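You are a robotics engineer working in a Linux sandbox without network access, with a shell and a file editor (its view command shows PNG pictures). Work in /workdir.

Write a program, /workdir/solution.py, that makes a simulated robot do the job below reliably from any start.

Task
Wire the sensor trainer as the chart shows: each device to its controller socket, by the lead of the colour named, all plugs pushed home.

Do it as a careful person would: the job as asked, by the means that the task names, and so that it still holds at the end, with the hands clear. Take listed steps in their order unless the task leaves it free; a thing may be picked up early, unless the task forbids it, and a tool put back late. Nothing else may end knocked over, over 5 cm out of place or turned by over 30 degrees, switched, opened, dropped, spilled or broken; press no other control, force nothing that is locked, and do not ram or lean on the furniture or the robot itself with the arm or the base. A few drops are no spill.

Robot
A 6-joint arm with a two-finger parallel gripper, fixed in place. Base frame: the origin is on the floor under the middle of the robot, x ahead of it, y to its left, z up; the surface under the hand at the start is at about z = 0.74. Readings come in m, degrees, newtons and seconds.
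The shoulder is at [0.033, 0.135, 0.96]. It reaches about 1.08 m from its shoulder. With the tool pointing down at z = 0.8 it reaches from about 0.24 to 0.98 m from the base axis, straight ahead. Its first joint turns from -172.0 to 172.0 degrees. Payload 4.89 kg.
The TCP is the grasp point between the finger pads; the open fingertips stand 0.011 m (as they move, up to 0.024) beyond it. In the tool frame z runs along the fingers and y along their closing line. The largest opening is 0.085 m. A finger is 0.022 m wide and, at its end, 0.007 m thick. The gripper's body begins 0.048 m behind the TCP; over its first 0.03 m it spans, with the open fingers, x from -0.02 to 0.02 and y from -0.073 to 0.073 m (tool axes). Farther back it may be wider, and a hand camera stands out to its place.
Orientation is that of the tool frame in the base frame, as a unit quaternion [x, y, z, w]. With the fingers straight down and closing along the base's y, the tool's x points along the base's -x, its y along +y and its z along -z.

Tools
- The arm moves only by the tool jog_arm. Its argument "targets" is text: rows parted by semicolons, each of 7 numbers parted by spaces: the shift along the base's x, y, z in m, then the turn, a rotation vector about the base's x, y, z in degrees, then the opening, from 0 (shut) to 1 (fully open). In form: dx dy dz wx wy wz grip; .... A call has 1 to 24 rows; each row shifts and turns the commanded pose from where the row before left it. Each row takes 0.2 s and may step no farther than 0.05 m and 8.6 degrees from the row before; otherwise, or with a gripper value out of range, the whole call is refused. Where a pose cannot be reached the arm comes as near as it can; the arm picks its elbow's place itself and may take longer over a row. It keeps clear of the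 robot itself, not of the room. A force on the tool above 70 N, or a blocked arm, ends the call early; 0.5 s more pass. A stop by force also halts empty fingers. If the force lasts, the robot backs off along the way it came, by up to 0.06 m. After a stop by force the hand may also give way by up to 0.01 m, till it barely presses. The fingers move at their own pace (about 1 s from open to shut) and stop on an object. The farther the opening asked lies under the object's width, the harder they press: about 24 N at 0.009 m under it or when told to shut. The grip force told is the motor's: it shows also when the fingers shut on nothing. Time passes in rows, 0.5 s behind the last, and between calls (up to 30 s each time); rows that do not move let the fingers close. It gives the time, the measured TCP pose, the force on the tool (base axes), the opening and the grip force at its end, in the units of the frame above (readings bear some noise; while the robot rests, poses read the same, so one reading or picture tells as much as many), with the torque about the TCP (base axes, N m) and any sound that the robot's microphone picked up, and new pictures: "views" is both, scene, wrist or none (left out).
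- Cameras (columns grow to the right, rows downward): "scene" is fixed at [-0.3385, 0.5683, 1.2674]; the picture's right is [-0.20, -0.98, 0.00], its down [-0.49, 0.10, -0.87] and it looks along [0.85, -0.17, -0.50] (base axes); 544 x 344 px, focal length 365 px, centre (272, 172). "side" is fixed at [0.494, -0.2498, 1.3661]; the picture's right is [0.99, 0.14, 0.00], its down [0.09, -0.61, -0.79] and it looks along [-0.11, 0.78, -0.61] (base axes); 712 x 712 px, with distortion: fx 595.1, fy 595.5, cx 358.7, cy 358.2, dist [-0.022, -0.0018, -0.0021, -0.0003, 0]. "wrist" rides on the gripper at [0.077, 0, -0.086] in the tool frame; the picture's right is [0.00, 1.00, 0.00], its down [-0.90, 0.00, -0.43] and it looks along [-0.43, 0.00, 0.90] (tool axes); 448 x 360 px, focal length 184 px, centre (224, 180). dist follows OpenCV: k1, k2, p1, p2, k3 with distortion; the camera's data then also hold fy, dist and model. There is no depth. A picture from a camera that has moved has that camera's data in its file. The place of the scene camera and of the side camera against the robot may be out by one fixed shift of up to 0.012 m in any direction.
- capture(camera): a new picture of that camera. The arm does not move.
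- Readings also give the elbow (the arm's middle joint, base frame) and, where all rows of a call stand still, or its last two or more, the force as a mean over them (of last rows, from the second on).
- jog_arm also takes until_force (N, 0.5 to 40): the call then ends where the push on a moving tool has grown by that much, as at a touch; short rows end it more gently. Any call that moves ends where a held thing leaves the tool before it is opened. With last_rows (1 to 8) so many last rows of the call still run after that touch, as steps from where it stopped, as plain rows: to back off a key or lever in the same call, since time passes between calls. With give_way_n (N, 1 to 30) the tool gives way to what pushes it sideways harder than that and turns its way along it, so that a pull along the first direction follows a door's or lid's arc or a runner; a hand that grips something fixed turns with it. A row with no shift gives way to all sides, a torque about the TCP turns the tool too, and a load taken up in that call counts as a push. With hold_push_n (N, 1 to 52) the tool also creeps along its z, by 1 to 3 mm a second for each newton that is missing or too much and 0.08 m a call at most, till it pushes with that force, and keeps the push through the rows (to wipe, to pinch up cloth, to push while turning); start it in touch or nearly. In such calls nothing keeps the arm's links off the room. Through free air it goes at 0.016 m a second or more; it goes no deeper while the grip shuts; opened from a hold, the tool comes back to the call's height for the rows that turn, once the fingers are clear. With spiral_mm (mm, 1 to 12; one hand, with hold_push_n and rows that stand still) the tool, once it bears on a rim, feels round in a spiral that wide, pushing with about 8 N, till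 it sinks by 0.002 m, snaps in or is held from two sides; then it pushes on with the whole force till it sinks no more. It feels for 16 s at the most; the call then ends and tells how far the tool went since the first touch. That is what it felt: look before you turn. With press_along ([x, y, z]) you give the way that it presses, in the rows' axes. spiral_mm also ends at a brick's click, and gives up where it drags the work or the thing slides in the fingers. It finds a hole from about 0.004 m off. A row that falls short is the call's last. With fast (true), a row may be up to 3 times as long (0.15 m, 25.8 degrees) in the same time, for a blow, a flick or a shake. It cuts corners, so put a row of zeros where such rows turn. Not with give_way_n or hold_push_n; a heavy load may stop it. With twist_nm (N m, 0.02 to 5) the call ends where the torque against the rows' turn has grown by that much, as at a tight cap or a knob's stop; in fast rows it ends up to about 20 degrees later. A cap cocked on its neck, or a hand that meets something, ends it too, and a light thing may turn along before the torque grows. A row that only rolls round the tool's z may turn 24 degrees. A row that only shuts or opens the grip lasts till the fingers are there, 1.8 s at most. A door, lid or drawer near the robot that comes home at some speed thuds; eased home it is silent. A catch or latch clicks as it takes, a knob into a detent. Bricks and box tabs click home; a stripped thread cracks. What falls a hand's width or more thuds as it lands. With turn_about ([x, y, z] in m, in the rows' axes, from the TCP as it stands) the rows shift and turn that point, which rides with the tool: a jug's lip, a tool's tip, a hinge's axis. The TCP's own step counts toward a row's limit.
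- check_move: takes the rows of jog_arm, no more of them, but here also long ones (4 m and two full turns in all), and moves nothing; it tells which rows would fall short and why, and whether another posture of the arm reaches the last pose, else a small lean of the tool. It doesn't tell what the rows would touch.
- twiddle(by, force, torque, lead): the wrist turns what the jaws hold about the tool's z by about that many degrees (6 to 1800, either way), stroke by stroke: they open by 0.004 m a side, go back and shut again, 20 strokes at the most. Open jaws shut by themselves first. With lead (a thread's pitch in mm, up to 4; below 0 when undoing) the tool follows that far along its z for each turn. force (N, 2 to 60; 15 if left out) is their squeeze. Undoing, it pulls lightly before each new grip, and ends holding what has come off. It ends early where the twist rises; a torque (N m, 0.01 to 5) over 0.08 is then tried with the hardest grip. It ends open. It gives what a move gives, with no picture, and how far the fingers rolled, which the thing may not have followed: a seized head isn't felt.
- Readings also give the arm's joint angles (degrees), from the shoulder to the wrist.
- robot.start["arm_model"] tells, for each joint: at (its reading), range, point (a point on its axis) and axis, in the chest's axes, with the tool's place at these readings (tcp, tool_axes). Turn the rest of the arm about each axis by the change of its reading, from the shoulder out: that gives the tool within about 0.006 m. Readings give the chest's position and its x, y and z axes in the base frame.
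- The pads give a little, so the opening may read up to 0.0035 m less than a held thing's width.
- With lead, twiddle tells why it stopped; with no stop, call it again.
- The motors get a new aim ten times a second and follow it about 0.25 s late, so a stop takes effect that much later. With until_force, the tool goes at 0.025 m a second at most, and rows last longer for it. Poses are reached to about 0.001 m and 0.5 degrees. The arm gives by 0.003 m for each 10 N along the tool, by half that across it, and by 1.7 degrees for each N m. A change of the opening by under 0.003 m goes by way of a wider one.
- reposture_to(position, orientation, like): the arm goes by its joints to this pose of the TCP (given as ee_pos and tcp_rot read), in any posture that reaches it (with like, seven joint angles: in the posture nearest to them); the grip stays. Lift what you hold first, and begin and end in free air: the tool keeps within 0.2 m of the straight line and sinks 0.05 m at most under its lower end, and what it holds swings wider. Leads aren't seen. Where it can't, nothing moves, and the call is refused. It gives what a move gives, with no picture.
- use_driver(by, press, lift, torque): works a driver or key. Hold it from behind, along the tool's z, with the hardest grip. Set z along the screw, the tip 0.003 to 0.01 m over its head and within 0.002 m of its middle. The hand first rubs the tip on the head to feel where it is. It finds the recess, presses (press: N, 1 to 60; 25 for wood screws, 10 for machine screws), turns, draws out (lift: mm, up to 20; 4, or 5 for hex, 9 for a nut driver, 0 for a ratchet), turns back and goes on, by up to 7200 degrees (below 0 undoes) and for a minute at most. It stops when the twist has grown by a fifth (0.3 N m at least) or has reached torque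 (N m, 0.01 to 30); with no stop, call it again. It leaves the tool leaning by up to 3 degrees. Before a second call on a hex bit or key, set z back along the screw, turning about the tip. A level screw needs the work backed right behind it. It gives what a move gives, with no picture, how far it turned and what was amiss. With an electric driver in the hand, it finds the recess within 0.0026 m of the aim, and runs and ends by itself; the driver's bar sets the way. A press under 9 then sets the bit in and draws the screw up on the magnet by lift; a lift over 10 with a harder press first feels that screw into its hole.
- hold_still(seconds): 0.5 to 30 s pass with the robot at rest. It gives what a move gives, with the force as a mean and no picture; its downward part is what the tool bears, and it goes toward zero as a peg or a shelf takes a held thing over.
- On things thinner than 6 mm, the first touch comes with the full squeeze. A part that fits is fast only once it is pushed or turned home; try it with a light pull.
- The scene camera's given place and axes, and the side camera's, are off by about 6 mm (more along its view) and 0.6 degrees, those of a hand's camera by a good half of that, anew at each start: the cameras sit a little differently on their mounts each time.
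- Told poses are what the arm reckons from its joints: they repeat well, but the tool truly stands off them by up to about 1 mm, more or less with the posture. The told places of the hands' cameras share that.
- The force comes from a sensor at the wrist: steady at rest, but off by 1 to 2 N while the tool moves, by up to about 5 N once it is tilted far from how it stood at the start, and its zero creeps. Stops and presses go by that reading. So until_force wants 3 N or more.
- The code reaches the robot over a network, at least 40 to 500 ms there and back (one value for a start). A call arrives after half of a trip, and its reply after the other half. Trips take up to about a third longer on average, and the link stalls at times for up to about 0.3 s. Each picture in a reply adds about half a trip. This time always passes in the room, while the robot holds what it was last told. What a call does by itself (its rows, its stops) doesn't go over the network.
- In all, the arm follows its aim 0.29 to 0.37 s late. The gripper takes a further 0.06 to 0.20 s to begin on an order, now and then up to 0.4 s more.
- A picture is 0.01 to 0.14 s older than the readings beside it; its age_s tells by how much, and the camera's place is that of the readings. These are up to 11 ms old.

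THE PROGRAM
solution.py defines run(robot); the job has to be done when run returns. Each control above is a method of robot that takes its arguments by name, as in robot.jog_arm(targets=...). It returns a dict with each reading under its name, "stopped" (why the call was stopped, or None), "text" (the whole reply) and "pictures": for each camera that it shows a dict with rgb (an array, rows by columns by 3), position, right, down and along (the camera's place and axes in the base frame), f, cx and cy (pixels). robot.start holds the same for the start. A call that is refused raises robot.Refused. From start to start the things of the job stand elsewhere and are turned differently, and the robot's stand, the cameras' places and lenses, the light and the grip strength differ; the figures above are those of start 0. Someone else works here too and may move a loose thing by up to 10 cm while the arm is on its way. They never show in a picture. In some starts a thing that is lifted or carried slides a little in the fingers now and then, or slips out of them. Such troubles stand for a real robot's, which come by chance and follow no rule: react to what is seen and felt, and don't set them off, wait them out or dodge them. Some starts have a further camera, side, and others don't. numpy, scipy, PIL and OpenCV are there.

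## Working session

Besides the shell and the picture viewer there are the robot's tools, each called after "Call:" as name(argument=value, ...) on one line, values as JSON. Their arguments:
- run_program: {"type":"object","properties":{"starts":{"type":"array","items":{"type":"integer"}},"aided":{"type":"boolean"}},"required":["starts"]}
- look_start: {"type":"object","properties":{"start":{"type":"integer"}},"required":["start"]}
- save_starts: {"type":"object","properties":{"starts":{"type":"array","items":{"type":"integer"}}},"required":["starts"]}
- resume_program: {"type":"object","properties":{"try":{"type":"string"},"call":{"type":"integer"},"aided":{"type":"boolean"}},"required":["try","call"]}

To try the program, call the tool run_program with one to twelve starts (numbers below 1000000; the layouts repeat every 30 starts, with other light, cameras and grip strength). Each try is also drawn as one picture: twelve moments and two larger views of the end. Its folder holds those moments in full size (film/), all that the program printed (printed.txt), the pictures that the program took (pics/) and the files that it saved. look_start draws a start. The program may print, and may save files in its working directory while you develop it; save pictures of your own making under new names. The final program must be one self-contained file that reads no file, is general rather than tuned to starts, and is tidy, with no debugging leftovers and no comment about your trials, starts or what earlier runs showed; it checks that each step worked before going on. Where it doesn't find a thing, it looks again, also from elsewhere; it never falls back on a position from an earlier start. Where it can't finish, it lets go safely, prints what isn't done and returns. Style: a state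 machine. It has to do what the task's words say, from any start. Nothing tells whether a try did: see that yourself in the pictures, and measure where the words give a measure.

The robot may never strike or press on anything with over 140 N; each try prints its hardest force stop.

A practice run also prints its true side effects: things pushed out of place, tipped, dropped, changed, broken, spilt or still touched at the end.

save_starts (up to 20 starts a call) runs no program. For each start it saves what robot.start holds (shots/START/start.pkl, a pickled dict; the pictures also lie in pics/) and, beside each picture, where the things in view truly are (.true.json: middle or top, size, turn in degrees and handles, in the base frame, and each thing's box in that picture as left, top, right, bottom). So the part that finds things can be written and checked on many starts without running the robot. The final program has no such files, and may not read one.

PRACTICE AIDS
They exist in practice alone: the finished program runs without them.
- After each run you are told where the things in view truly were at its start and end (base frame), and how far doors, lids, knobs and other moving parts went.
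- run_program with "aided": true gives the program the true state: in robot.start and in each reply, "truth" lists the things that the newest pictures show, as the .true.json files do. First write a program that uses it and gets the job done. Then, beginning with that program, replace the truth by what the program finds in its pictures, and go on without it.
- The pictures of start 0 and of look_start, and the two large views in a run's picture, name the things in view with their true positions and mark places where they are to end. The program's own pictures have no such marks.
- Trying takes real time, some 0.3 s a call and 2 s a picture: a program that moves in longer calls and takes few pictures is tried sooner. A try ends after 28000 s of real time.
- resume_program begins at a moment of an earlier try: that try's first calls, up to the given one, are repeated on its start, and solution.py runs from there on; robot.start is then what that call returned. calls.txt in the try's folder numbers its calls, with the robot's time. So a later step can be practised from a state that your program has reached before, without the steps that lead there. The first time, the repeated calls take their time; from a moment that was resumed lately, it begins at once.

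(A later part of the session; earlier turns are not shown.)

View /workdir/tmp/m2_6.png

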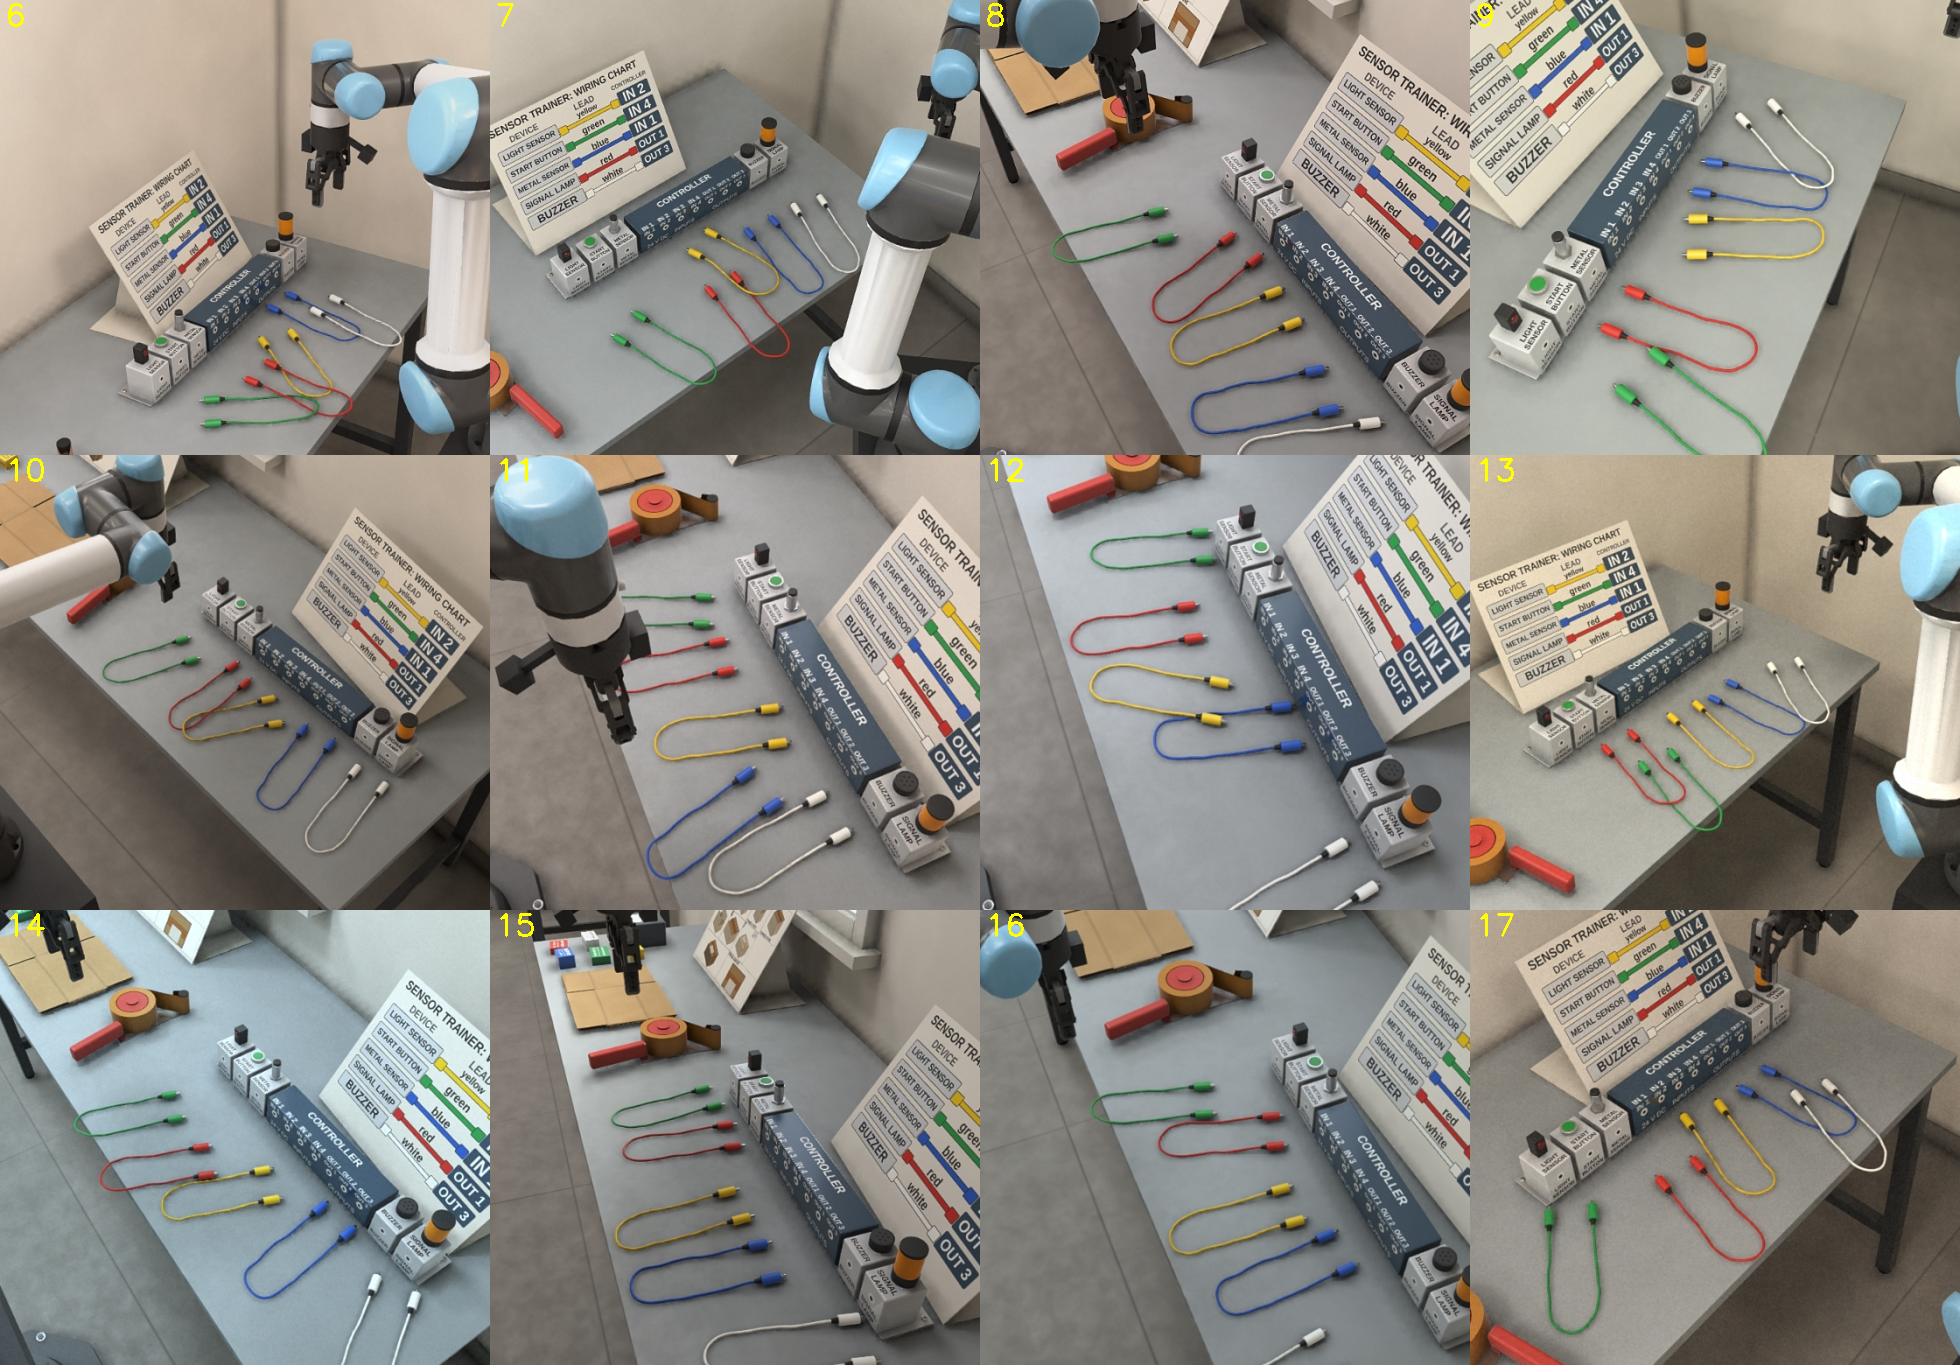

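View /workdir/tmp/m2_18.png

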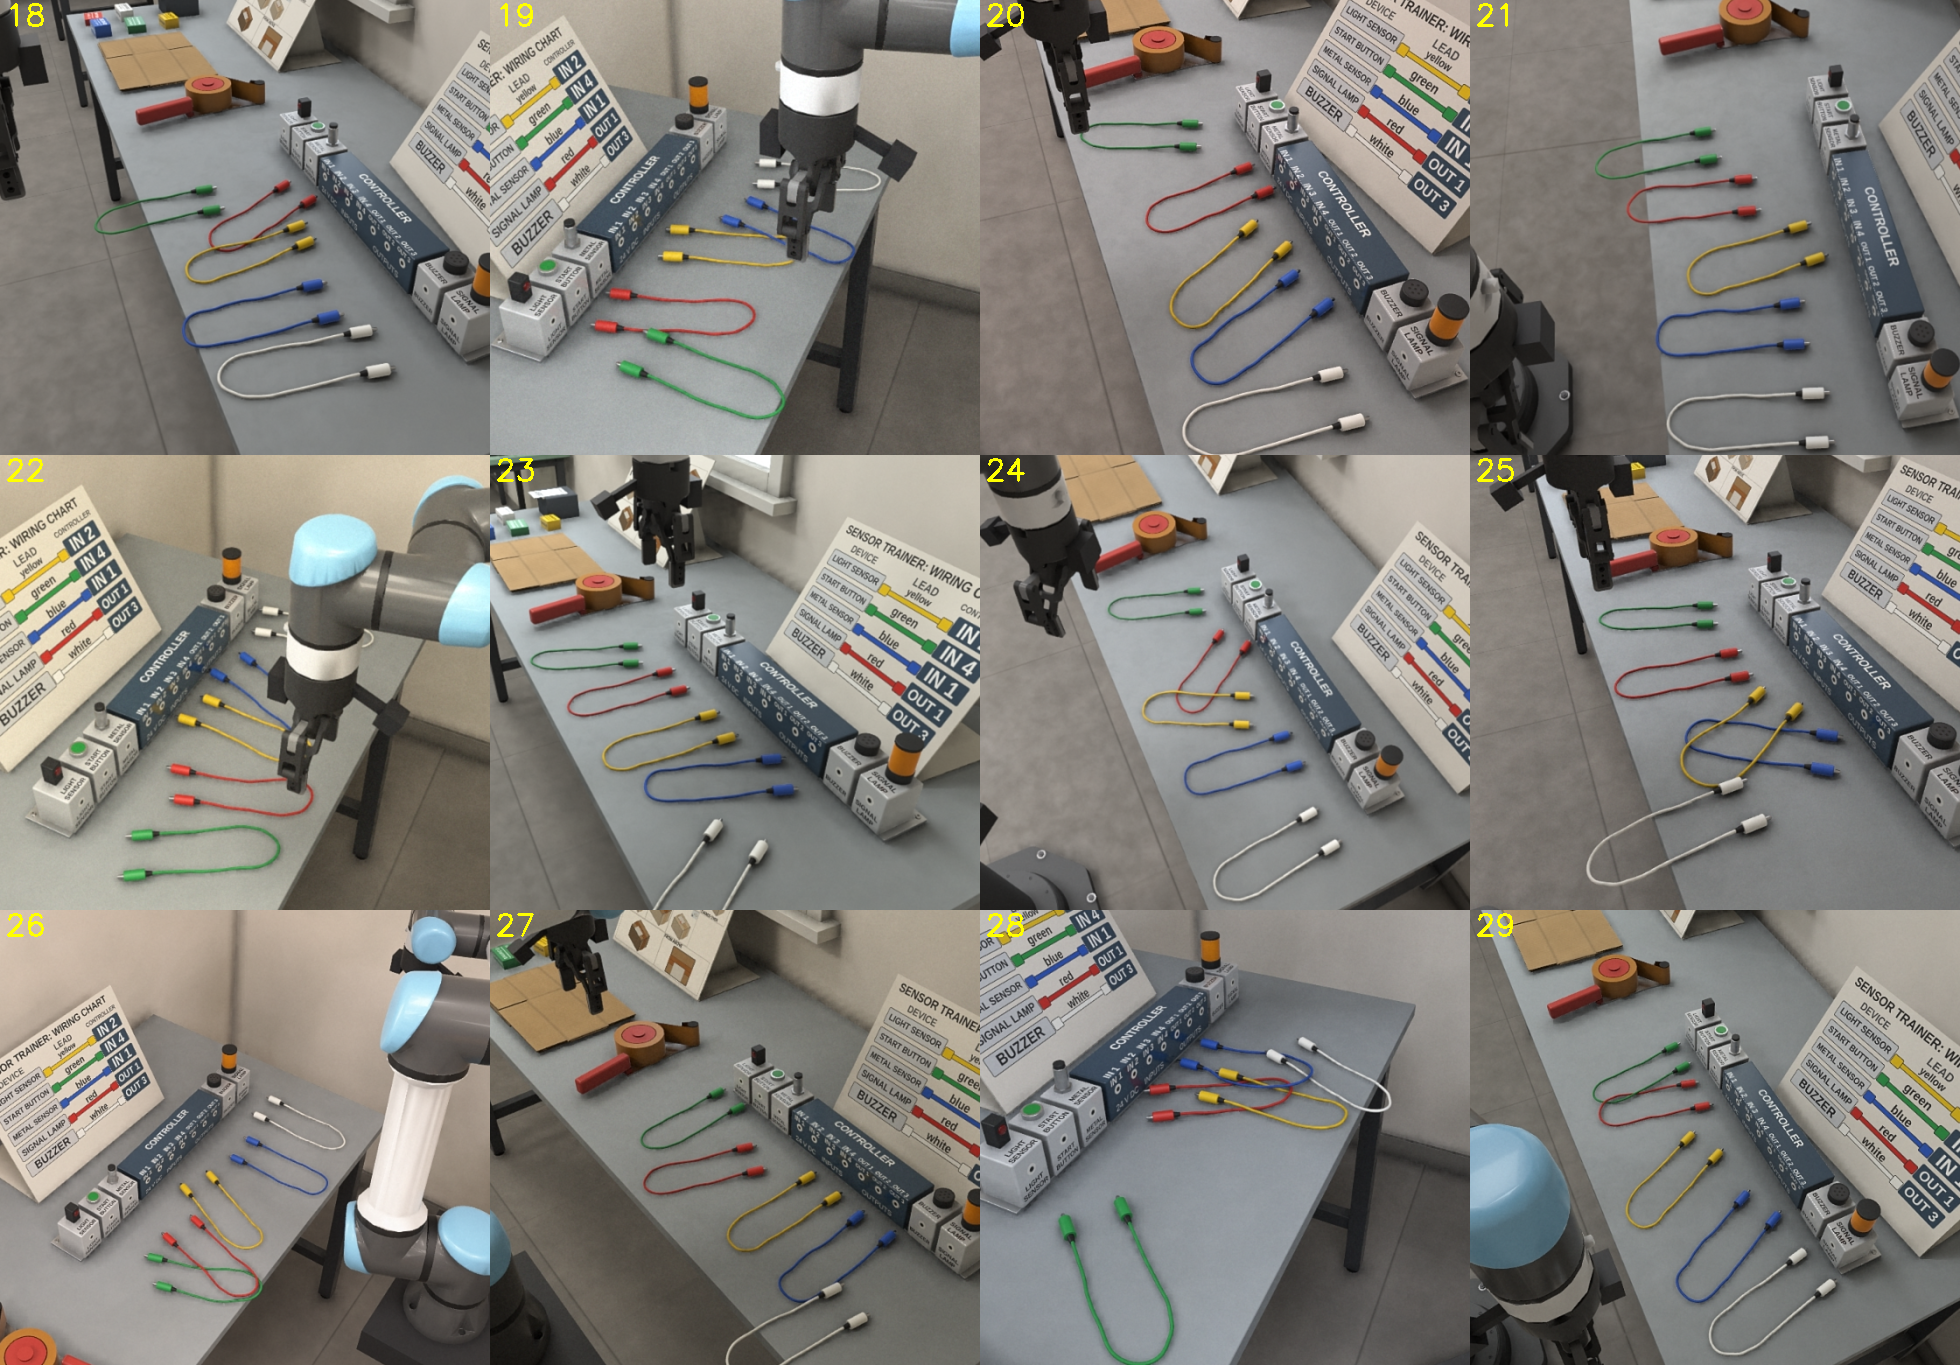

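```bash
cd /workdir; cat > tmp/bp.py <<'E'
import pickle, numpy as np, json
s=pickle.load(open('shots/0/start.pkl','rb'))
p=s['pictures']['side']
def bp(u,v,z):
    d=p['along']+p['right']*(u-p['cx'])/p['f']+p['down']*(v-p['cy'])/p['f']
    return p['position']+d*(z-p['position'][2])/d[2]
for uv in [(398,335),(531,437),(608,488),(455,300)]: print(bp(*uv,0.74))
# lead statistics
for i in range(30):
    T=json.load(open(f'shots/{i}/pics/000_side.true.json'))['things']
    P=[t for t in T if 'plug' in t['name']]
    C=np.array([t['centre'] for t in P])
    print(i,len(P),np.round(C.mean(0),3),'r',np.round(np.hypot(C[:,0],C[:,1]).min(),2),np.round(np.hypot(C[:,0],C[:,1]).max(),2),'z',C[:,2].min(),C[:,2].max(),[int(t['yaw']) for t in P][::2],[t['tilt'] for t in P if t['tilt']!=90])
E
python3 tmp/bp.py
```

```text
[0.44003331 0.62874845 0.74      ]
[0.65644227 0.39962864 0.74      ]
[0.75054981 0.31674499 0.74      ]
[0.54035223 0.76275187 0.74      ]
0 10 [0.44  0.458 0.747] r 0.6 0.75 z 0.747 0.747 [-35, -75, -44, -40, -20] []
1 10 [ 0.45  -0.462  0.747] r 0.57 0.77 z 0.747 0.747 [-150, -169, -111, -148, -136] [89]
2 10 [ 0.773 -0.02   0.747] r 0.7 0.9 z 0.747 0.747 [-111, -84, -100, -99, -95] []
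3 10 [ 0.669 -0.025  0.747] r 0.64 0.74 z 0.747 0.747 [-85, -100, -113, -85, -101] []
4 10 [ 0.661 -0.133  0.747] r 0.62 0.75 z 0.747 0.747 [-107, -88, -114, -75, -77] []
5 10 [ 0.786 -0.071  0.747] r 0.73 0.92 z 0.747 0.747 [-112, -101, -123, -84, -70] []
6 10 [ 0.597 -0.114  0.747] r 0.57 0.72 z 0.747 0.748 [-125, -54, -98, -93, -104] [89]
7 10 [ 0.434 -0.456  0.747] r 0.57 0.7 z 0.747 0.747 [-116, -116, -141, -139, -150] []
8 10 [ 0.667 -0.138  0.747] r 0.6 0.8 z 0.747 0.747 [-96, -102, -108, -76, -112] []
9 10 [ 0.668 -0.128  0.747] r 0.62 0.79 z 0.747 0.747 [-66, -103, -77, -90, -121] []
10 10 [ 0.73  -0.104  0.747] r 0.7 0.85 z 0.747 0.747 [-117, -111, -77, -91, -81] []
11 10 [ 0.762 -0.071  0.747] r 0.72 0.86 z 0.747 0.747 [-104, -115, -75, -99, -85] []
12 10 [ 0.789 -0.016  0.747] r 0.72 0.9 z 0.747 0.747 [-122, -105, -103, -100, -81] []
13 10 [ 0.735 -0.042  0.747] r 0.69 0.82 z 0.747 0.747 [-102, -108, -86, -102, -123] []
14 10 [ 0.655 -0.109  0.747] r 0.58 0.84 z 0.747 0.747 [-111, -110, -82, -113, -60] []
15 10 [ 0.736 -0.086  0.747] r 0.7 0.87 z 0.747 0.747 [-88, -86, -94, -97, -101] []
16 10 [ 0.792 -0.023  0.747] r 0.77 0.86 z 0.747 0.747 [-95, -108, -88, -108, -82] []
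17 10 [ 0.71  -0.009  0.747] r 0.66 0.83 z 0.747 0.748 [-109, -130, -85, -103, -112] [89]
18 10 [ 0.786 -0.058  0.747] r 0.7 0.87 z 0.747 0.747 [-83, -96, -96, -66, -100] []
19 10 [ 0.661 -0.013  0.747] r 0.64 0.73 z 0.747 0.748 [-72, -94, -98, -77, -71] [89]
20 10 [ 0.832 -0.09   0.747] r 0.81 0.91 z 0.747 0.747 [-62, -112, -69, -81, -95] []
21 10 [ 0.722 -0.103  0.747] r 0.66 0.84 z 0.747 0.747 [-81, -88, -91, -94, -98] []
22 10 [ 0.689 -0.03   0.747] r 0.65 0.8 z 0.747 0.747 [-87, -55, -103, -72, -76] []
23 10 [0.601 0.022 0.747] r 0.54 0.68 z 0.747 0.747 [-94, -113, -110, -94, -59] []
24 10 [0.508 0.517 0.747] r 0.68 0.81 z 0.747 0.748 [-72, -64, -52, -9, -41] [89]
25 10 [ 0.639 -0.068  0.747] r 0.58 0.73 z 0.747 0.747 [-57, -110, -125, -97, -86] []
26 10 [ 0.599 -0.044  0.747] r 0.57 0.72 z 0.747 0.747 [-112, -74, -88, -103, -89] []
27 10 [0.62  0.012 0.747] r 0.55 0.75 z 0.747 0.747 [-88, -87, -82, -110, -97] []
28 10 [0.615 0.07  0.747] r 0.54 0.73 z 0.747 0.748 [-88, -129, -91, -54, -111] [89]
29 10 [ 0.74  -0.097  0.747] r 0.69 0.87 z 0.747 0.747 [-63, -80, -64, -104, -79] []
```

```bash
cd /workdir; mkdir -p dev; cat > dev/base.py <<'E'
import numpy as np, pickle, time
from scipy.spatial.transform import Rotation as Rot
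UP=np.array([0,0,1.])
def tool_rot(yaw,tilt=0.):
    a,t=np.radians(yaw),np.radians(tilt)
    n=np.array([np.cos(a),np.sin(a),0]); y=np.array([-np.sin(a),np.cos(a),0])
    z=n*np.sin(t)-UP*np.cos(t)
    return np.column_stack([np.cross(y,z),y,z])
class Arm:
    def __init__(s,robot):
        s.robot=robot; s.r=robot.start; s.grip=1.0 if s.r['width']>0.08 else 0.0
        s.p=np.array(s.r['ee_pos']); s.R=Rot.from_quat(s.r['tcp_rot']).as_matrix(); s.log=[]
    def meas(s):
        return np.array(s.r['ee_pos']),Rot.from_quat(s.r['tcp_rot']).as_matrix()
    def go(s,p=None,R=None,grip=None,step=0.04,views=None,rest=0,**kw):
        p0,R0=s.meas()
        p=p0 if p is None else np.array(p); R=R0 if R is None else R
        if grip is not None: s.grip=grip
        d=p-p0; w=Rot.from_matrix(R@R0.T).as_rotvec(degrees=True)
        n=max(1,int(np.ceil(max(np.linalg.norm(d)/step,np.linalg.norm(w)/8))))
        rows=[' '.join('%.5f'%v for v in [*(d/n),*(w/n),s.grip])]*n+['0 0 0 0 0 0 %.4f'%s.grip]*rest
        while rows:
            a=dict(kw)
            if views and len(rows)<=24: a['views']=views
            t=time.time()
            s.r=s.robot.jog_arm(targets=';'.join(rows[:24]),**a); rows=rows[24:]
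            pm,Rm=s.meas()
            print('go t=%.1f'%s.r['t'],np.round(p,4),'err mm',np.round((pm-p)*1000,1),'deg',np.round(Rot.from_matrix(Rm@R.T).as_rotvec(degrees=True),2),'F',s.r['ft_force'],'w',s.r['width'],s.r['grasp_force'],s.r['stopped'],'real %.1f'%(time.time()-t))
            if s.r['stopped']: break
        s.log.append(s.r)
        return s.r
    def save(s,name='log.pkl'):
        pickle.dump(s.log,open(name,'wb'))
E
cat dev/base.py > solution.py; cat >> solution.py <<'E'
def run(robot):
    import os; print(os.getcwd(), os.listdir('.'), os.path.exists('/workdir/dev/base.py'))
    A=Arm(robot)
    C=np.array([0.548,0.514,0.74]); yaw=43.4
    n=np.array([np.cos(np.radians(yaw)),np.sin(np.radians(yaw)),0]); l=np.array([-n[1],n[0],0])
    def at(f,lft,h): return C+n*f+l*lft+UP*h
    r=A.go(at(-0.18,0,0.25),tool_rot(yaw,0),views='wrist',rest=1); print(r['text'])
    A.go(at(-0.14,0,0.15),tool_rot(yaw,0),views='wrist',rest=1)
    A.go(at(-0.10,0,0.13),tool_rot(yaw,20),views='wrist',rest=1)
    for y in (0.27,0.18,0.09,0,-0.09,-0.18,-0.25):
        A.go(at(-0.05,y,0.06),tool_rot(yaw,20),views='wrist',rest=1)
    r=A.go(at(-0.05,0,0.06),tool_rot(yaw,20),grip=0.0,views='both',rest=5); print(r['text'])
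    A.log.append(robot.capture(camera='side'))
    r=A.go(at(-0.05,0,0.06),tool_rot(yaw,20),grip=0.18,views='wrist',rest=5)
    r=A.go(at(-0.05,0,0.06),tool_rot(yaw,20),grip=0.35,views='wrist',rest=5)
    r=A.go(at(-0.07,0,0.16),tool_rot(yaw,35),grip=1,views='wrist',rest=5)
    A.save()
E
```

```text
(no output)
```

Call:
run_program(starts=[0], aided=true)

```text
start 0: the program ran to its end; ended at 29 s after 15 calls; force stops 0; side effects: none; picture: runs/004_start0/film.png
truly, at the start (base frame, m): yellow lead middle [0.391, 0.345, 0.743]; yellow plug middle [0.431, 0.462, 0.747], turned -35.0 degrees; yellow plug middle [0.487, 0.422, 0.747], turned -35.0 degrees; green lead middle [0.101, 0.566, 0.743]; green plug middle [0.206, 0.629, 0.747], turned -75.0 degrees; green plug middle [0.224, 0.564, 0.747], turned -75.0 degrees; blue lead middle [0.486, 0.284, 0.743]; blue plug middle [0.545, 0.393, 0.747], turned -44.0 degrees; blue plug middle [0.593, 0.345, 0.747], turned -45.0 degrees; red lead middle [0.316, 0.538, 0.743]; red plug middle [0.366, 0.651, 0.747], turned -40.0 degrees; red plug middle [0.418, 0.607, 0.747], turned -40.0 degrees; white lead middle [0.526, 0.144, 0.743]; white plug middle [0.535, 0.266, 0.747], turned -20.0 degrees; white plug middle [0.598, 0.243, 0.747], turned -20.0 degrees
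truly, at the end (base frame, m): yellow lead middle [0.391, 0.345, 0.743]; yellow plug middle [0.431, 0.462, 0.747], turned -35.0 degrees; yellow plug middle [0.487, 0.422, 0.747], turned -35.0 degrees; green lead middle [0.101, 0.566, 0.743]; green plug middle [0.206, 0.629, 0.747], turned -75.0 degrees; green plug middle [0.224, 0.564, 0.747], turned -75.0 degrees; blue lead middle [0.486, 0.284, 0.743]; blue plug middle [0.545, 0.393, 0.747], turned -44.0 degrees; blue plug middle [0.593, 0.345, 0.747], turned -45.0 degrees; red lead middle [0.316, 0.538, 0.743]; red plug middle [0.366, 0.651, 0.747], turned -40.0 degrees; red plug middle [0.418, 0.607, 0.747], turned -40.0 degrees; white lead middle [0.526, 0.144, 0.743]; white plug middle [0.535, 0.266, 0.747], turned -20.0 degrees; white plug middle [0.598, 0.243, 0.747], turned -20.0 degrees; wiring chart middle [0.739, 0.696, 0.873], turned -46.0 degrees
.3] w 0.0852 0.1 None real 2.4
t: 2.2
ee_pos: [0.4171, 0.3907, 0.9893]
tcp_rot: [-0.37, 0.929, 0.001, -0.001]
ft_force: [0.1, -0.1, 0.3]
torque: [0.03, 0.0, 0.01]
width: 0.0852
grasp_force: 0.1
joint angles: [32.9, 6.8, 0.0, 105.7, 112.4, 89.9, -10.5]
elbow: [0.0989, 0.0331, 1.382]
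joints allow a turn about the tool's z of: [180.0, -160.0]
chest position: [0.0, 0.0001, 0.96]
chest axes: [[1.0, 0.0, 0.0], [0.0, 1.0, 0.0], [0.0, 0.0, 1.0]]
go t=3.9 [0.4463 0.4178 0.89  ] err mm [ 0.  -0.6  0.4] deg [-0.21 -0.08  0.03] F [0.0, 0.1, 0.3] w 0.0852 0.0 None real 2.0
go t=5.6 [0.4753 0.4453 0.87  ] err mm [0.1 0.5 0. ] deg [0.07 0.07 0.  ] F [-0.3, 0.5, 0.2] w 0.0852 0.0 None real 2.1
go t=8.4 [0.3262 0.6758 0.8   ] err mm [-1.2  0.1 -0.6] deg [-0.06  0.14 -0.11] F [0.1, 0.1, 0.0] w 0.0852 0.1 None real 3.3
go t=10.1 [0.388  0.6104 0.8   ] err mm [0.5 0.2 0.6] deg [ 0.14 -0.41 -0.  ] F [-0.2, 0.6, 0.1] w 0.0852 0.2 None real 1.9
go t=11.8 [0.4498 0.545  0.8   ] err mm [ 0.5 -0.   0. ] deg [0.22 0.01 0.02] F [0.0, 0.6, 0.5] w 0.0852 0.0 None real 2.0
go t=13.5 [0.5117 0.4796 0.8   ] err mm [-0.1 -0.2 -0.1] deg [-0.29  0.07 -0.09] F [0.0, 0.4, 0.3] w 0.0852 0.0 None real 2.1
go t=15.3 [0.5735 0.4143 0.8   ] err mm [-0.5 -0.1  0.1] deg [ 0.11 -0.04 -0.  ] F [-0.4, 0.6, 0.5] w 0.0852 0.0 None real 1.7
go t=17.0 [0.6353 0.3489 0.8   ] err mm [ 0.3 -0.2 -0.3] deg [ 0.11 -0.04 -0.  ] F [0.0, 0.7, 0.1] w 0.0852 0.0 None real 2.0
go t=18.5 [0.6834 0.298  0.8   ] err mm [-0.  -0.5 -0.1] deg [-0.24  0.19  0.09] F [-0.2, 0.3, -0.3] w 0.0852 0.1 None real 1.9
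go t=21.9 [0.5117 0.4796 0.8   ] err mm [0.4 0.5 0.2] deg [ 0.11 -0.04 -0.  ] F [0.0, 0.0, 0.3] w 0.0 19.7 None real 3.8
t: 21.9
ee_pos: [0.5121, 0.4801, 0.8002]
tcp_rot: [-0.364, 0.915, 0.065, 0.162]
ft_force: [0.0, 0.0, 0.3]
mean force: [-0.16, 0.3, 0.29]
torque: [-0.02, 0.0, -0.03]
width: 0.0
grasp_force: 19.7
joint angles: [33.8, 34.1, 0.0, 110.3, 164.2, 86.7, -9.0]
elbow: [0.254, 0.1379, 1.3121]
joints allow a turn about the tool's z of: [180.0, -160.0]
chest position: [0.0, 0.0001, 0.96]
chest axes: [[1.0, 0.0, 0.0], [0.0, 1.0, 0.0], [0.0, 0.0, 1.0]]
go t=24.3 [0.5117 0.4796 0.8   ] err mm [ 0.3 -0.  -0.4] deg [ 0.11 -0.04 -0.  ] F [0.0, 0.4, 0.9] w 0.0148 0.0 None real 2.4
go t=26.4 [0.5117 0.4796 0.8   ] err mm [-0.9 -0.  -0.4] deg [-0.4   0.03 -0.1 ] F [0.2, 0.4, 0.3] w 0.03 0.0 None real 2.2
go t=29.0 [0.4971 0.4659 0.9   ] err mm [0.6 0.1 0.5] deg [0.09 0.19 0.22] F [-0.2, 0.6, 0.3] w 0.0848 0.1 None real 2.9
```

```bash
cd /workdir; ls -R runs/004_start0 | head -90; head -5 runs/004_start0/printed.txt; cat runs/004_start0/calls.txt | cut -c1-200 | head -5
```

```text
runs/004_start0:
calls.txt
film
film.png
log.pkl
pics
printed.txt
solution.py

runs/004_start0/film:
00_0s.png
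01_6s.png
02_6s.png
03_12s.png
04_12s.png
05_17s.png
06_17s.png
07_22s.png
08_22s.png
09_29s.png
10_29s.png
11_29s.png

runs/004_start0/pics:
000_scene.json
000_scene.png
000_side.json
000_side.png
000_wrist.json
000_wrist.png
001_wrist.json
001_wrist.png
002_wrist.json
002_wrist.png
003_wrist.json
003_wrist.png
005_wrist.json
005_wrist.png
006_wrist.json
006_wrist.png
007_wrist.json
007_wrist.png
009_wrist.json
009_wrist.png
010_wrist.json
010_wrist.png
011_wrist.json
011_wrist.png
013_wrist.json
013_wrist.png
014_scene.json
014_scene.png
014_wrist.json
014_wrist.png
015_side.json
015_side.png
016_wrist.json
016_wrist.png
017_wrist.json
017_wrist.png
018_wrist.json
018_wrist.png
/workdir/runs/004_start0 ['.link', 'solution.py', 'printed.txt', 'pics'] True
go t=2.2 [0.4172 0.3903 0.99  ] err mm [-0.1  0.4 -0.7] deg [0.06 0.15 0.03] F [0.1, -0.1, 0.3] w 0.0852 0.1 None real 2.4
t: 2.2
ee_pos: [0.4171, 0.3907, 0.9893]
tcp_rot: [-0.37, 0.929, 0.001, -0.001]
1 2.2 s jog_arm
2 3.9 s jog_arm
3 5.6 s jog_arm
4 8.4 s jog_arm
5 10.1 s jog_arm
```

```bash
cd /workdir; cat > dev/mont.py <<'E'
import sys, cv2, numpy as np, os
def mont(ims,cols,out,k=1,labels=None):
    o=[]
    for i,im in enumerate(ims):
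        if isinstance(im,str):
            lab=os.path.basename(im)[:-4]; im=cv2.imread(im)
        else: lab=str(i)
        if labels: lab=str(labels[i])
        im=cv2.resize(im,None,fx=k,fy=k,interpolation=cv2.INTER_CUBIC if k>1 else cv2.INTER_AREA) if k!=1 else im.copy()
        cv2.putText(im,lab,(3,14),0,0.5,(0,255,255),1); o.append(im)
    H=max(i.shape[0] for i in o);W=max(i.shape[1] for i in o)
    rows=(len(o)+cols-1)//cols
    M=np.zeros((rows*H,cols*W,3),np.uint8)
    for i,im in enumerate(o): M[i//cols*H:i//cols*H+im.shape[0],i%cols*W:i%cols*W+im.shape[1]]=im
    cv2.imwrite(out,M)
if __name__=='__main__':
    mont(sys.argv[4:],int(sys.argv[2]),sys.argv[1],float(sys.argv[3]))
E
P=runs/004_start0/pics; python3 dev/mont.py tmp/a.png 3 1.4 $P/001_wrist.png $P/002_wrist.png $P/003_wrist.png $P/005_wrist.png $P/009_wrist.png $P/013_wrist.png $P/014_wrist.png $P/016_wrist.png $P/018_wrist.png
```

```text
(no output)
```

View /workdir/tmp/a.png

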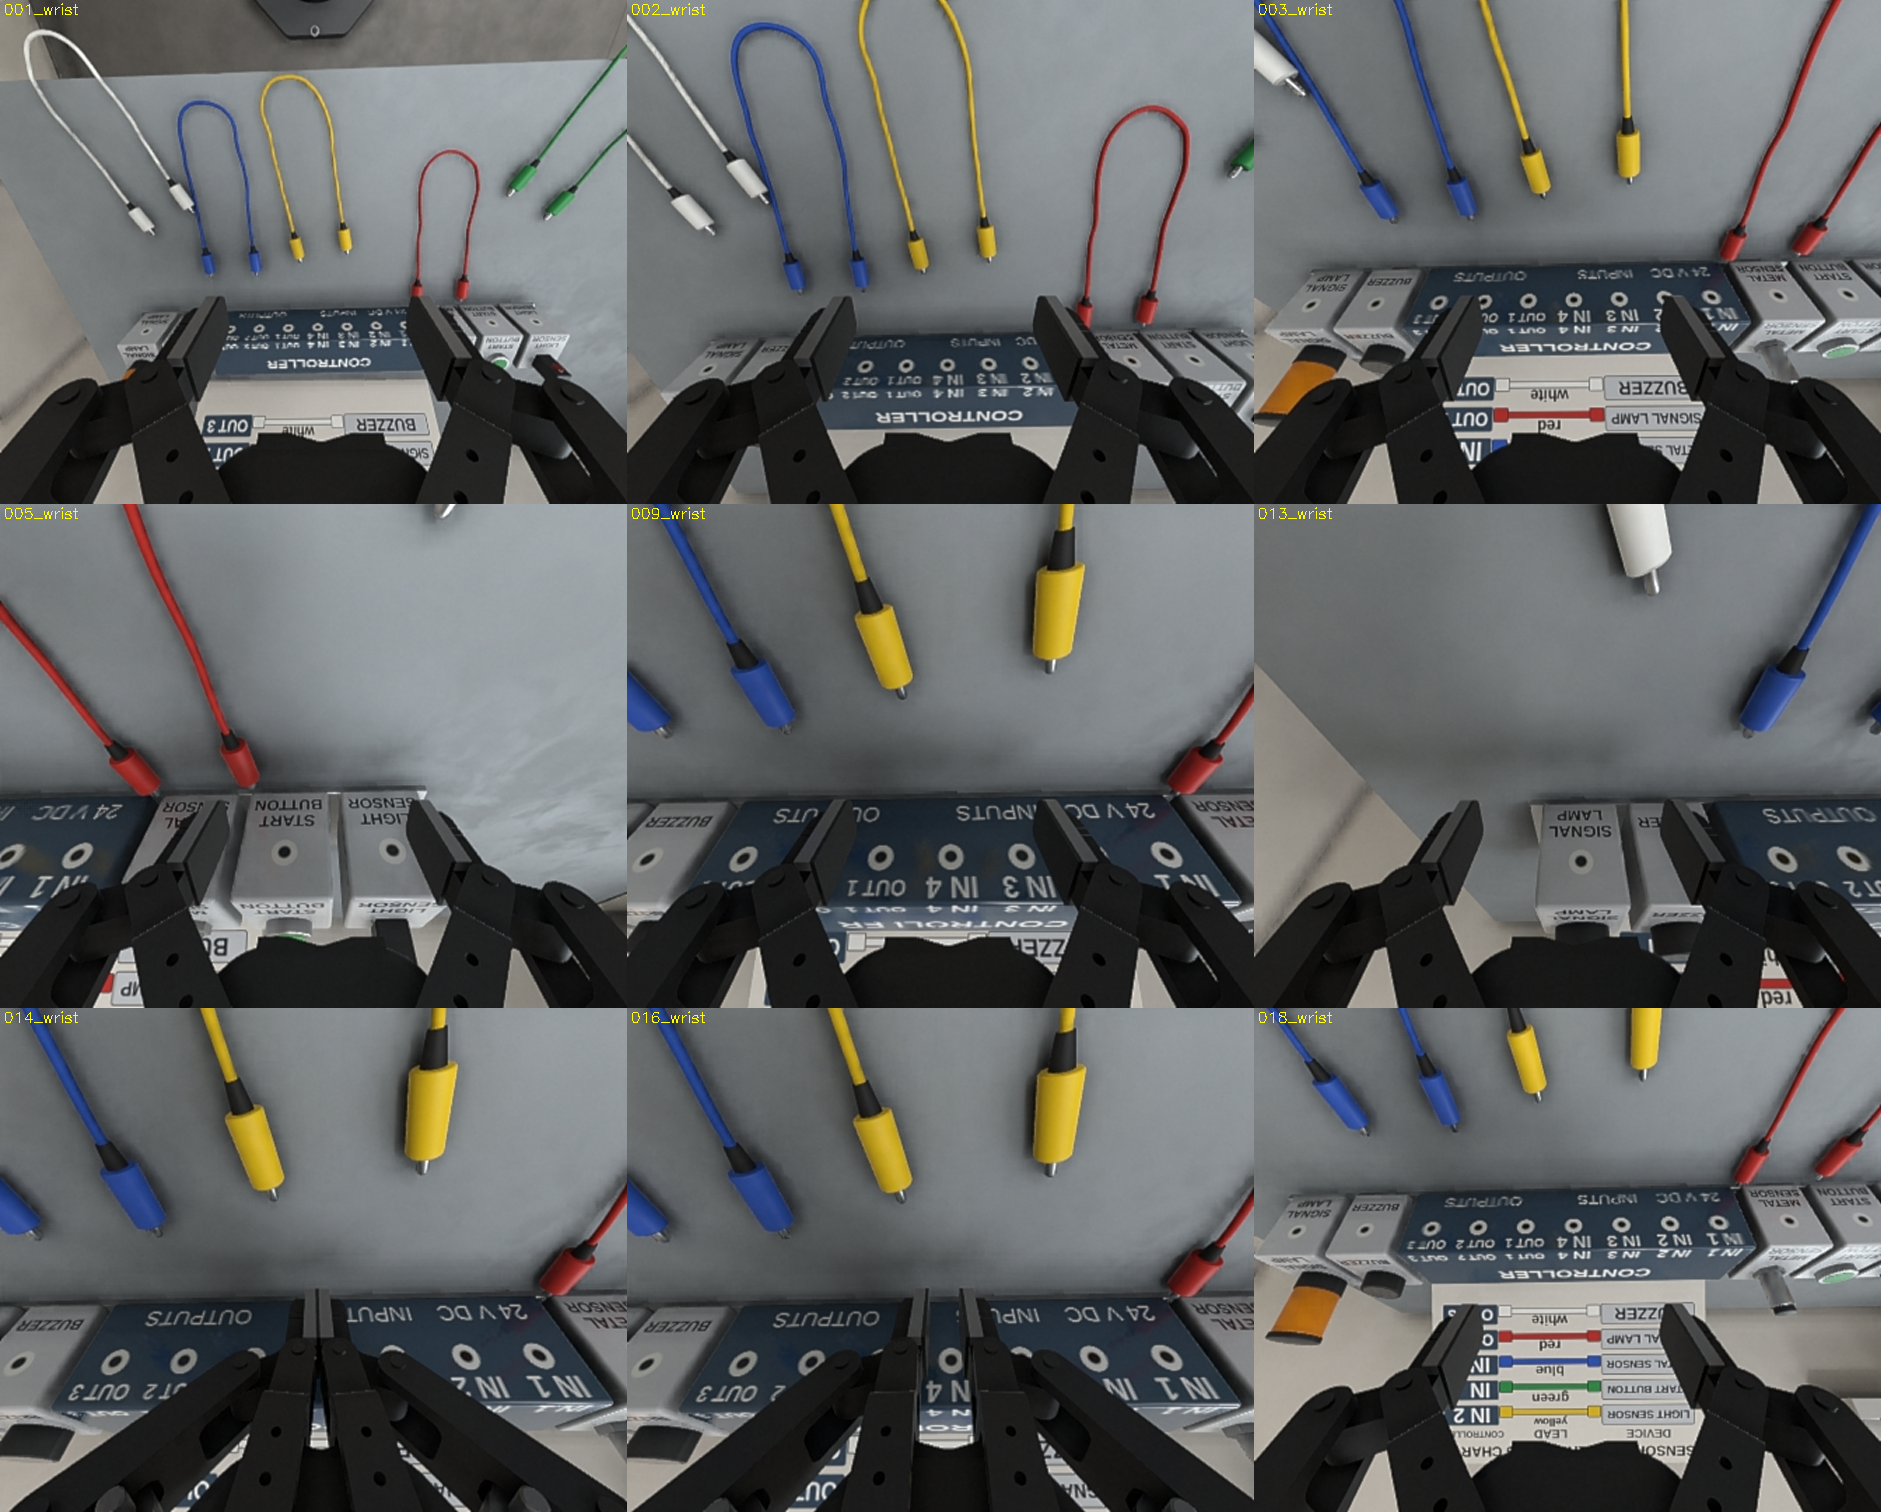

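View /workdir/runs/004_start0/pics/015_side.png

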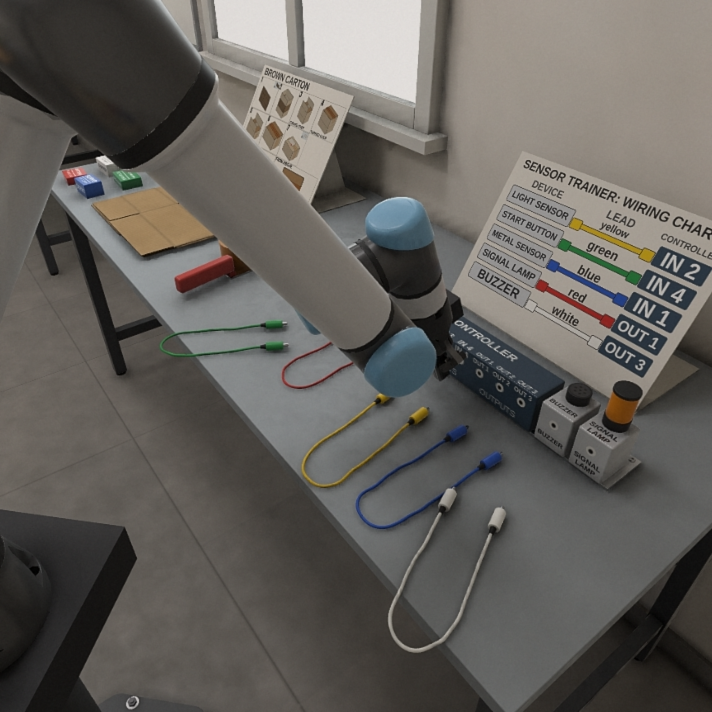

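```bash
cd /workdir; cat > dev/geo.py <<'E'
import pickle, numpy as np, cv2
from scipy.spatial.transform import Rotation as Rot
from scipy.optimize import least_squares
L=pickle.load(open('runs/004_start0/log.pkl','rb'))
V=[r for r in L if 'wrist' in r.get('pictures',{})]
print(len(V))
for r in V:
    p=r['pictures']['wrist']; R=Rot.from_quat(r['tcp_rot']).as_matrix()
    print(np.round(R.T@(p['position']-r['ee_pos']),4),np.round(R.T@p['along'],4),np.round(R.T@p['right'],4),p['age_s'],[k for k in r if k not in ('text','pictures')][:0])
print([k for k in V[-1]], V[-1]['truth'] if 'truth' in V[-1] else None)
def ray(p,u,v):
    d=p['along']+p['right']*(u-p['cx'])/p['f']+p['down']*(v-p['cy'])/p['f']; return d/np.linalg.norm(d)
def tri(obs):
    A=np.zeros((3,3));b=np.zeros(3)
    for i,u,v in obs:
        p=V[i]['pictures']['wrist'];d=ray(p,u,v);M=np.eye(3)-np.outer(d,d);A+=M;b+=M@p['position']
    return np.linalg.solve(A,b)
k=1.4
print('IN4',tri([(1,(948-627)/k,366/k),(2,(1573-1254)/k,299/k),(6,(950-627)/k,(856-504)/k),(13,(1573-1254)/k,(1225-1008)/k)]))
print('START',tri([(1,(1192-627)/k,359/k),(2,(1847-1254)/k,295/k),(3,284/k,(851-504)/k)]))
print('LAMP',tri([(1,(708-627)/k,369/k),(2,(1312-1254)/k,304/k),(9,(1581-1254)/k,(861-504)/k)]))
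E
python3 dev/geo.py
```

```text
14
[ 0.0756  0.0003 -0.087 ] [-0.429  -0.0013  0.9033] [-8.0e-04  1.0e+00  1.1e-03] 0.046 []
[ 0.076   0.0003 -0.0866] [-4.301e-01 -5.000e-04  9.028e-01] [-1.3000e-03  1.0001e+00 -1.0000e-04] 0.043 []
[ 0.0756  0.0004 -0.0864] [-4.293e-01 -3.000e-04  9.031e-01] [-1.3e-03  1.0e+00 -2.0e-04] 0.029 []
[ 0.0756  0.0002 -0.0863] [-4.309e-01  6.000e-04  9.024e-01] [ 8.e-04  1.e+00 -2.e-04] 0.016 []
[ 0.0755  0.0004 -0.0863] [-4.295e-01 -5.000e-04  9.031e-01] [-5.e-04  1.e+00  4.e-04] 0.016 []
[ 0.0755  0.0002 -0.0867] [-0.4287 -0.      0.9035] [-2.e-04  1.e+00 -1.e-04] 0.026 []
[ 0.0753  0.0002 -0.0865] [-4.282e-01  3.000e-04  9.037e-01] [1.2e-03 1.0e+00 1.0e-04] 0.046 []
[ 0.0757  0.0001 -0.0864] [-4.295e-01  7.000e-04  9.031e-01] [-2.e-04  1.e+00 -1.e-03] 0.036 []
[ 0.0757  0.0004 -0.0865] [-4.294e-01  9.000e-04  9.031e-01] [-4.0e-04  1.0e+00 -1.1e-03] 0.033 []
[ 0.0754  0.0003 -0.0865] [-0.4291  0.0013  0.9032] [ 1.0e-04  1.0e+00 -1.5e-03] 0.042 []
[ 0.0755  0.0004 -0.0865] [-0.4297 -0.001   0.9029] [-1.4000e-03  1.0001e+00  3.0000e-04] 0.039 []
[ 0.0759  0.0006 -0.0863] [-0.4301 -0.001   0.9028] [-1.3e-03  1.0e+00  3.0e-04] 0.019 []
[ 0.0755  0.0002 -0.0862] [-4.296e-01  4.000e-04  9.031e-01] [-1.000e-04  9.999e-01 -4.000e-04] 0.039 []
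[ 0.0758  0.0003 -0.0861] [-4.297e-01  6.000e-04  9.030e-01] [-0.001   0.9999 -0.0011] 0.016 []
['stopped', 'text', 't', 'ee_pos', 'tcp_rot', 'ft_force', 'mean force', 'torque', 'width', 'grasp_force', 'joint angles', 'elbow', "joints allow a turn about the tool's z of", 'chest position', 'chest axes', 'truth', 'pictures'] [{'name': 'yellow lead', 'centre': [0.391, 0.345, 0.743], 'corners': [[0.333, 0.299, 0.742], [0.366, 0.27, 0.742], [0.474, 0.404, 0.747], [0.418, 0.443, 0.747]], 'top_z': 0.748}, {'name': 'yellow plug', 'centre': [0.431, 0.462, 0.747], 'size': [0.015, 0.015, 0.05], 'yaw': -35.0, 'tilt': 90, 'foot_top_z': [0.74, 0.755]}, {'name': 'yellow plug', 'centre': [0.487, 0.422, 0.747], 'size': [0.015, 0.015, 0.05], 'yaw': -35.0, 'tilt': 90, 'foot_top_z': [0.74, 0.755]}, {'name': 'green lead', 'centre': [0.101, 0.566, 0.743], 'corners': [[0.033, 0.529, 0.74], [0.202, 0.558, 0.747], [0.184, 0.623, 0.747], [0.024, 0.568, 0.741]], 'top_z': 0.748}, {'name': 'green plug', 'centre': [0.206, 0.629, 0.747], 'size': [0.015, 0.015, 0.05], 'yaw': -75.0, 'tilt': 90, 'foot_top_z': [0.739, 0.756]}, {'name': 'green plug', 'centre': [0.224, 0.564, 0.747], 'size': [0.015, 0.015, 0.05], 'yaw': -75.0, 'tilt': 90, 'foot_top_z': [0.74, 0.755]}, {'name': 'blue lead', 'centre': [0.486, 0.284, 0.743], 'corners': [[0.418, 0.252, 0.742], [0.451, 0.215, 0.742], [0.577, 0.329, 0.747], [0.529, 0.376, 0.747]], 'top_z': 0.748}, {'name': 'blue plug', 'centre': [0.545, 0.393, 0.747], 'size': [0.015, 0.015, 0.05], 'yaw': -44.0, 'tilt': 90, 'foot_top_z': [0.74, 0.755]}, {'name': 'blue plug', 'centre': [0.593, 0.345, 0.747], 'size': [0.015, 0.015, 0.05], 'yaw': -45.0, 'tilt': 90, 'foot_top_z': [0.74, 0.755]}, {'name': 'red lead', 'centre': [0.316, 0.538, 0.743], 'corners': [[0.254, 0.501, 0.742], [0.291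, 0.467, 0.742], [0.404, 0.59, 0.747], [0.351, 0.633, 0.747]], 'top_z': 0.748}, {'name': 'red plug', 'centre': [0.366, 0.651, 0.747], 'size': [0.015, 0.015, 0.05], 'yaw': -40.0, 'tilt': 90, 'foot_top_z': [0.74, 0.755]}, {'name': 'red plug', 'centre': [0.418, 0.607, 0.747], 'size': [0.015, 0.015, 0.05], 'yaw': -40.0, 'tilt': 90, 'foot_top_z': [0.74, 0.755]}, {'name': 'white lead', 'centre': [0.526, 0.144, 0.743], 'corners': [[0.482, 0.078, 0.74], [0.518, 0.067, 0.741], [0.591, 0.222, 0.747], [0.527, 0.245, 0.747]], 'top_z': 0.748}, {'name': 'white plug', 'centre': [0.535, 0.266, 0.747], 'size': [0.015, 0.015, 0.05], 'yaw': -20.0, 'tilt': 90, 'foot_top_z': [0.74, 0.755]}, {'name': 'white plug', 'centre': [0.598, 0.243, 0.747], 'size': [0.015, 0.015, 0.05], 'yaw': -20.0, 'tilt': 90, 'foot_top_z': [0.74, 0.755]}, {'name': 'wiring chart', 'centre': [0.739, 0.696, 0.873], 'size': [0.42, 0.193, 0.265], 'yaw': -46.0, 'tilt': 0, 'foot_top_z': [0.74, 1.005]}]
IN4 [0.54459814 0.5190158  0.78931525]
START [0.36867165 0.69356781 0.78933851]
LAMP [0.7192249  0.3435796  0.78953174]
```

```bash
cd /workdir; cat > dev/geo2.py <<'E'
import pickle, numpy as np, cv2, sys
sys.path.insert(0,'dev')
from mont import mont
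from scipy.spatial.transform import Rotation as Rot
from scipy.optimize import least_squares
L=pickle.load(open('runs/004_start0/log.pkl','rb'))
V=[r['pictures']['wrist'] for r in L if 'wrist' in r.get('pictures',{})]
def proj(p,X):
    d=np.asarray(X)-p['position']; z=d@p['along']
    return np.stack([p['cx']+p['f']*(d@p['right'])/z,p['cy']+p['f']*(d@p['down'])/z],-1)-0.5
O=np.array([0.5446,0.5190,0.7893]); t=np.array([0.7192-0.3687,0.3436-0.6936,0]);t/=np.linalg.norm(t)
print(t)
s=np.arange(-0.34,0.29,0.00035);h=np.arange(0.04,-0.055,-0.00035)
G=O+s[None,:,None]*t+h[:,None,None]*np.array([0,0,1.])
ims=[]
for i in (3,5,7,9,13):
    uv=proj(V[i],G).astype(np.float32)
    ims.append(cv2.remap(V[i]['rgb'][:,:,::-1],uv[...,0],uv[...,1],cv2.INTER_CUBIC))
mont(ims,1,'tmp/a.png')
E
python3 dev/geo2.py
```

```text
[ 0.70761132 -0.70660189  0.        ]
```

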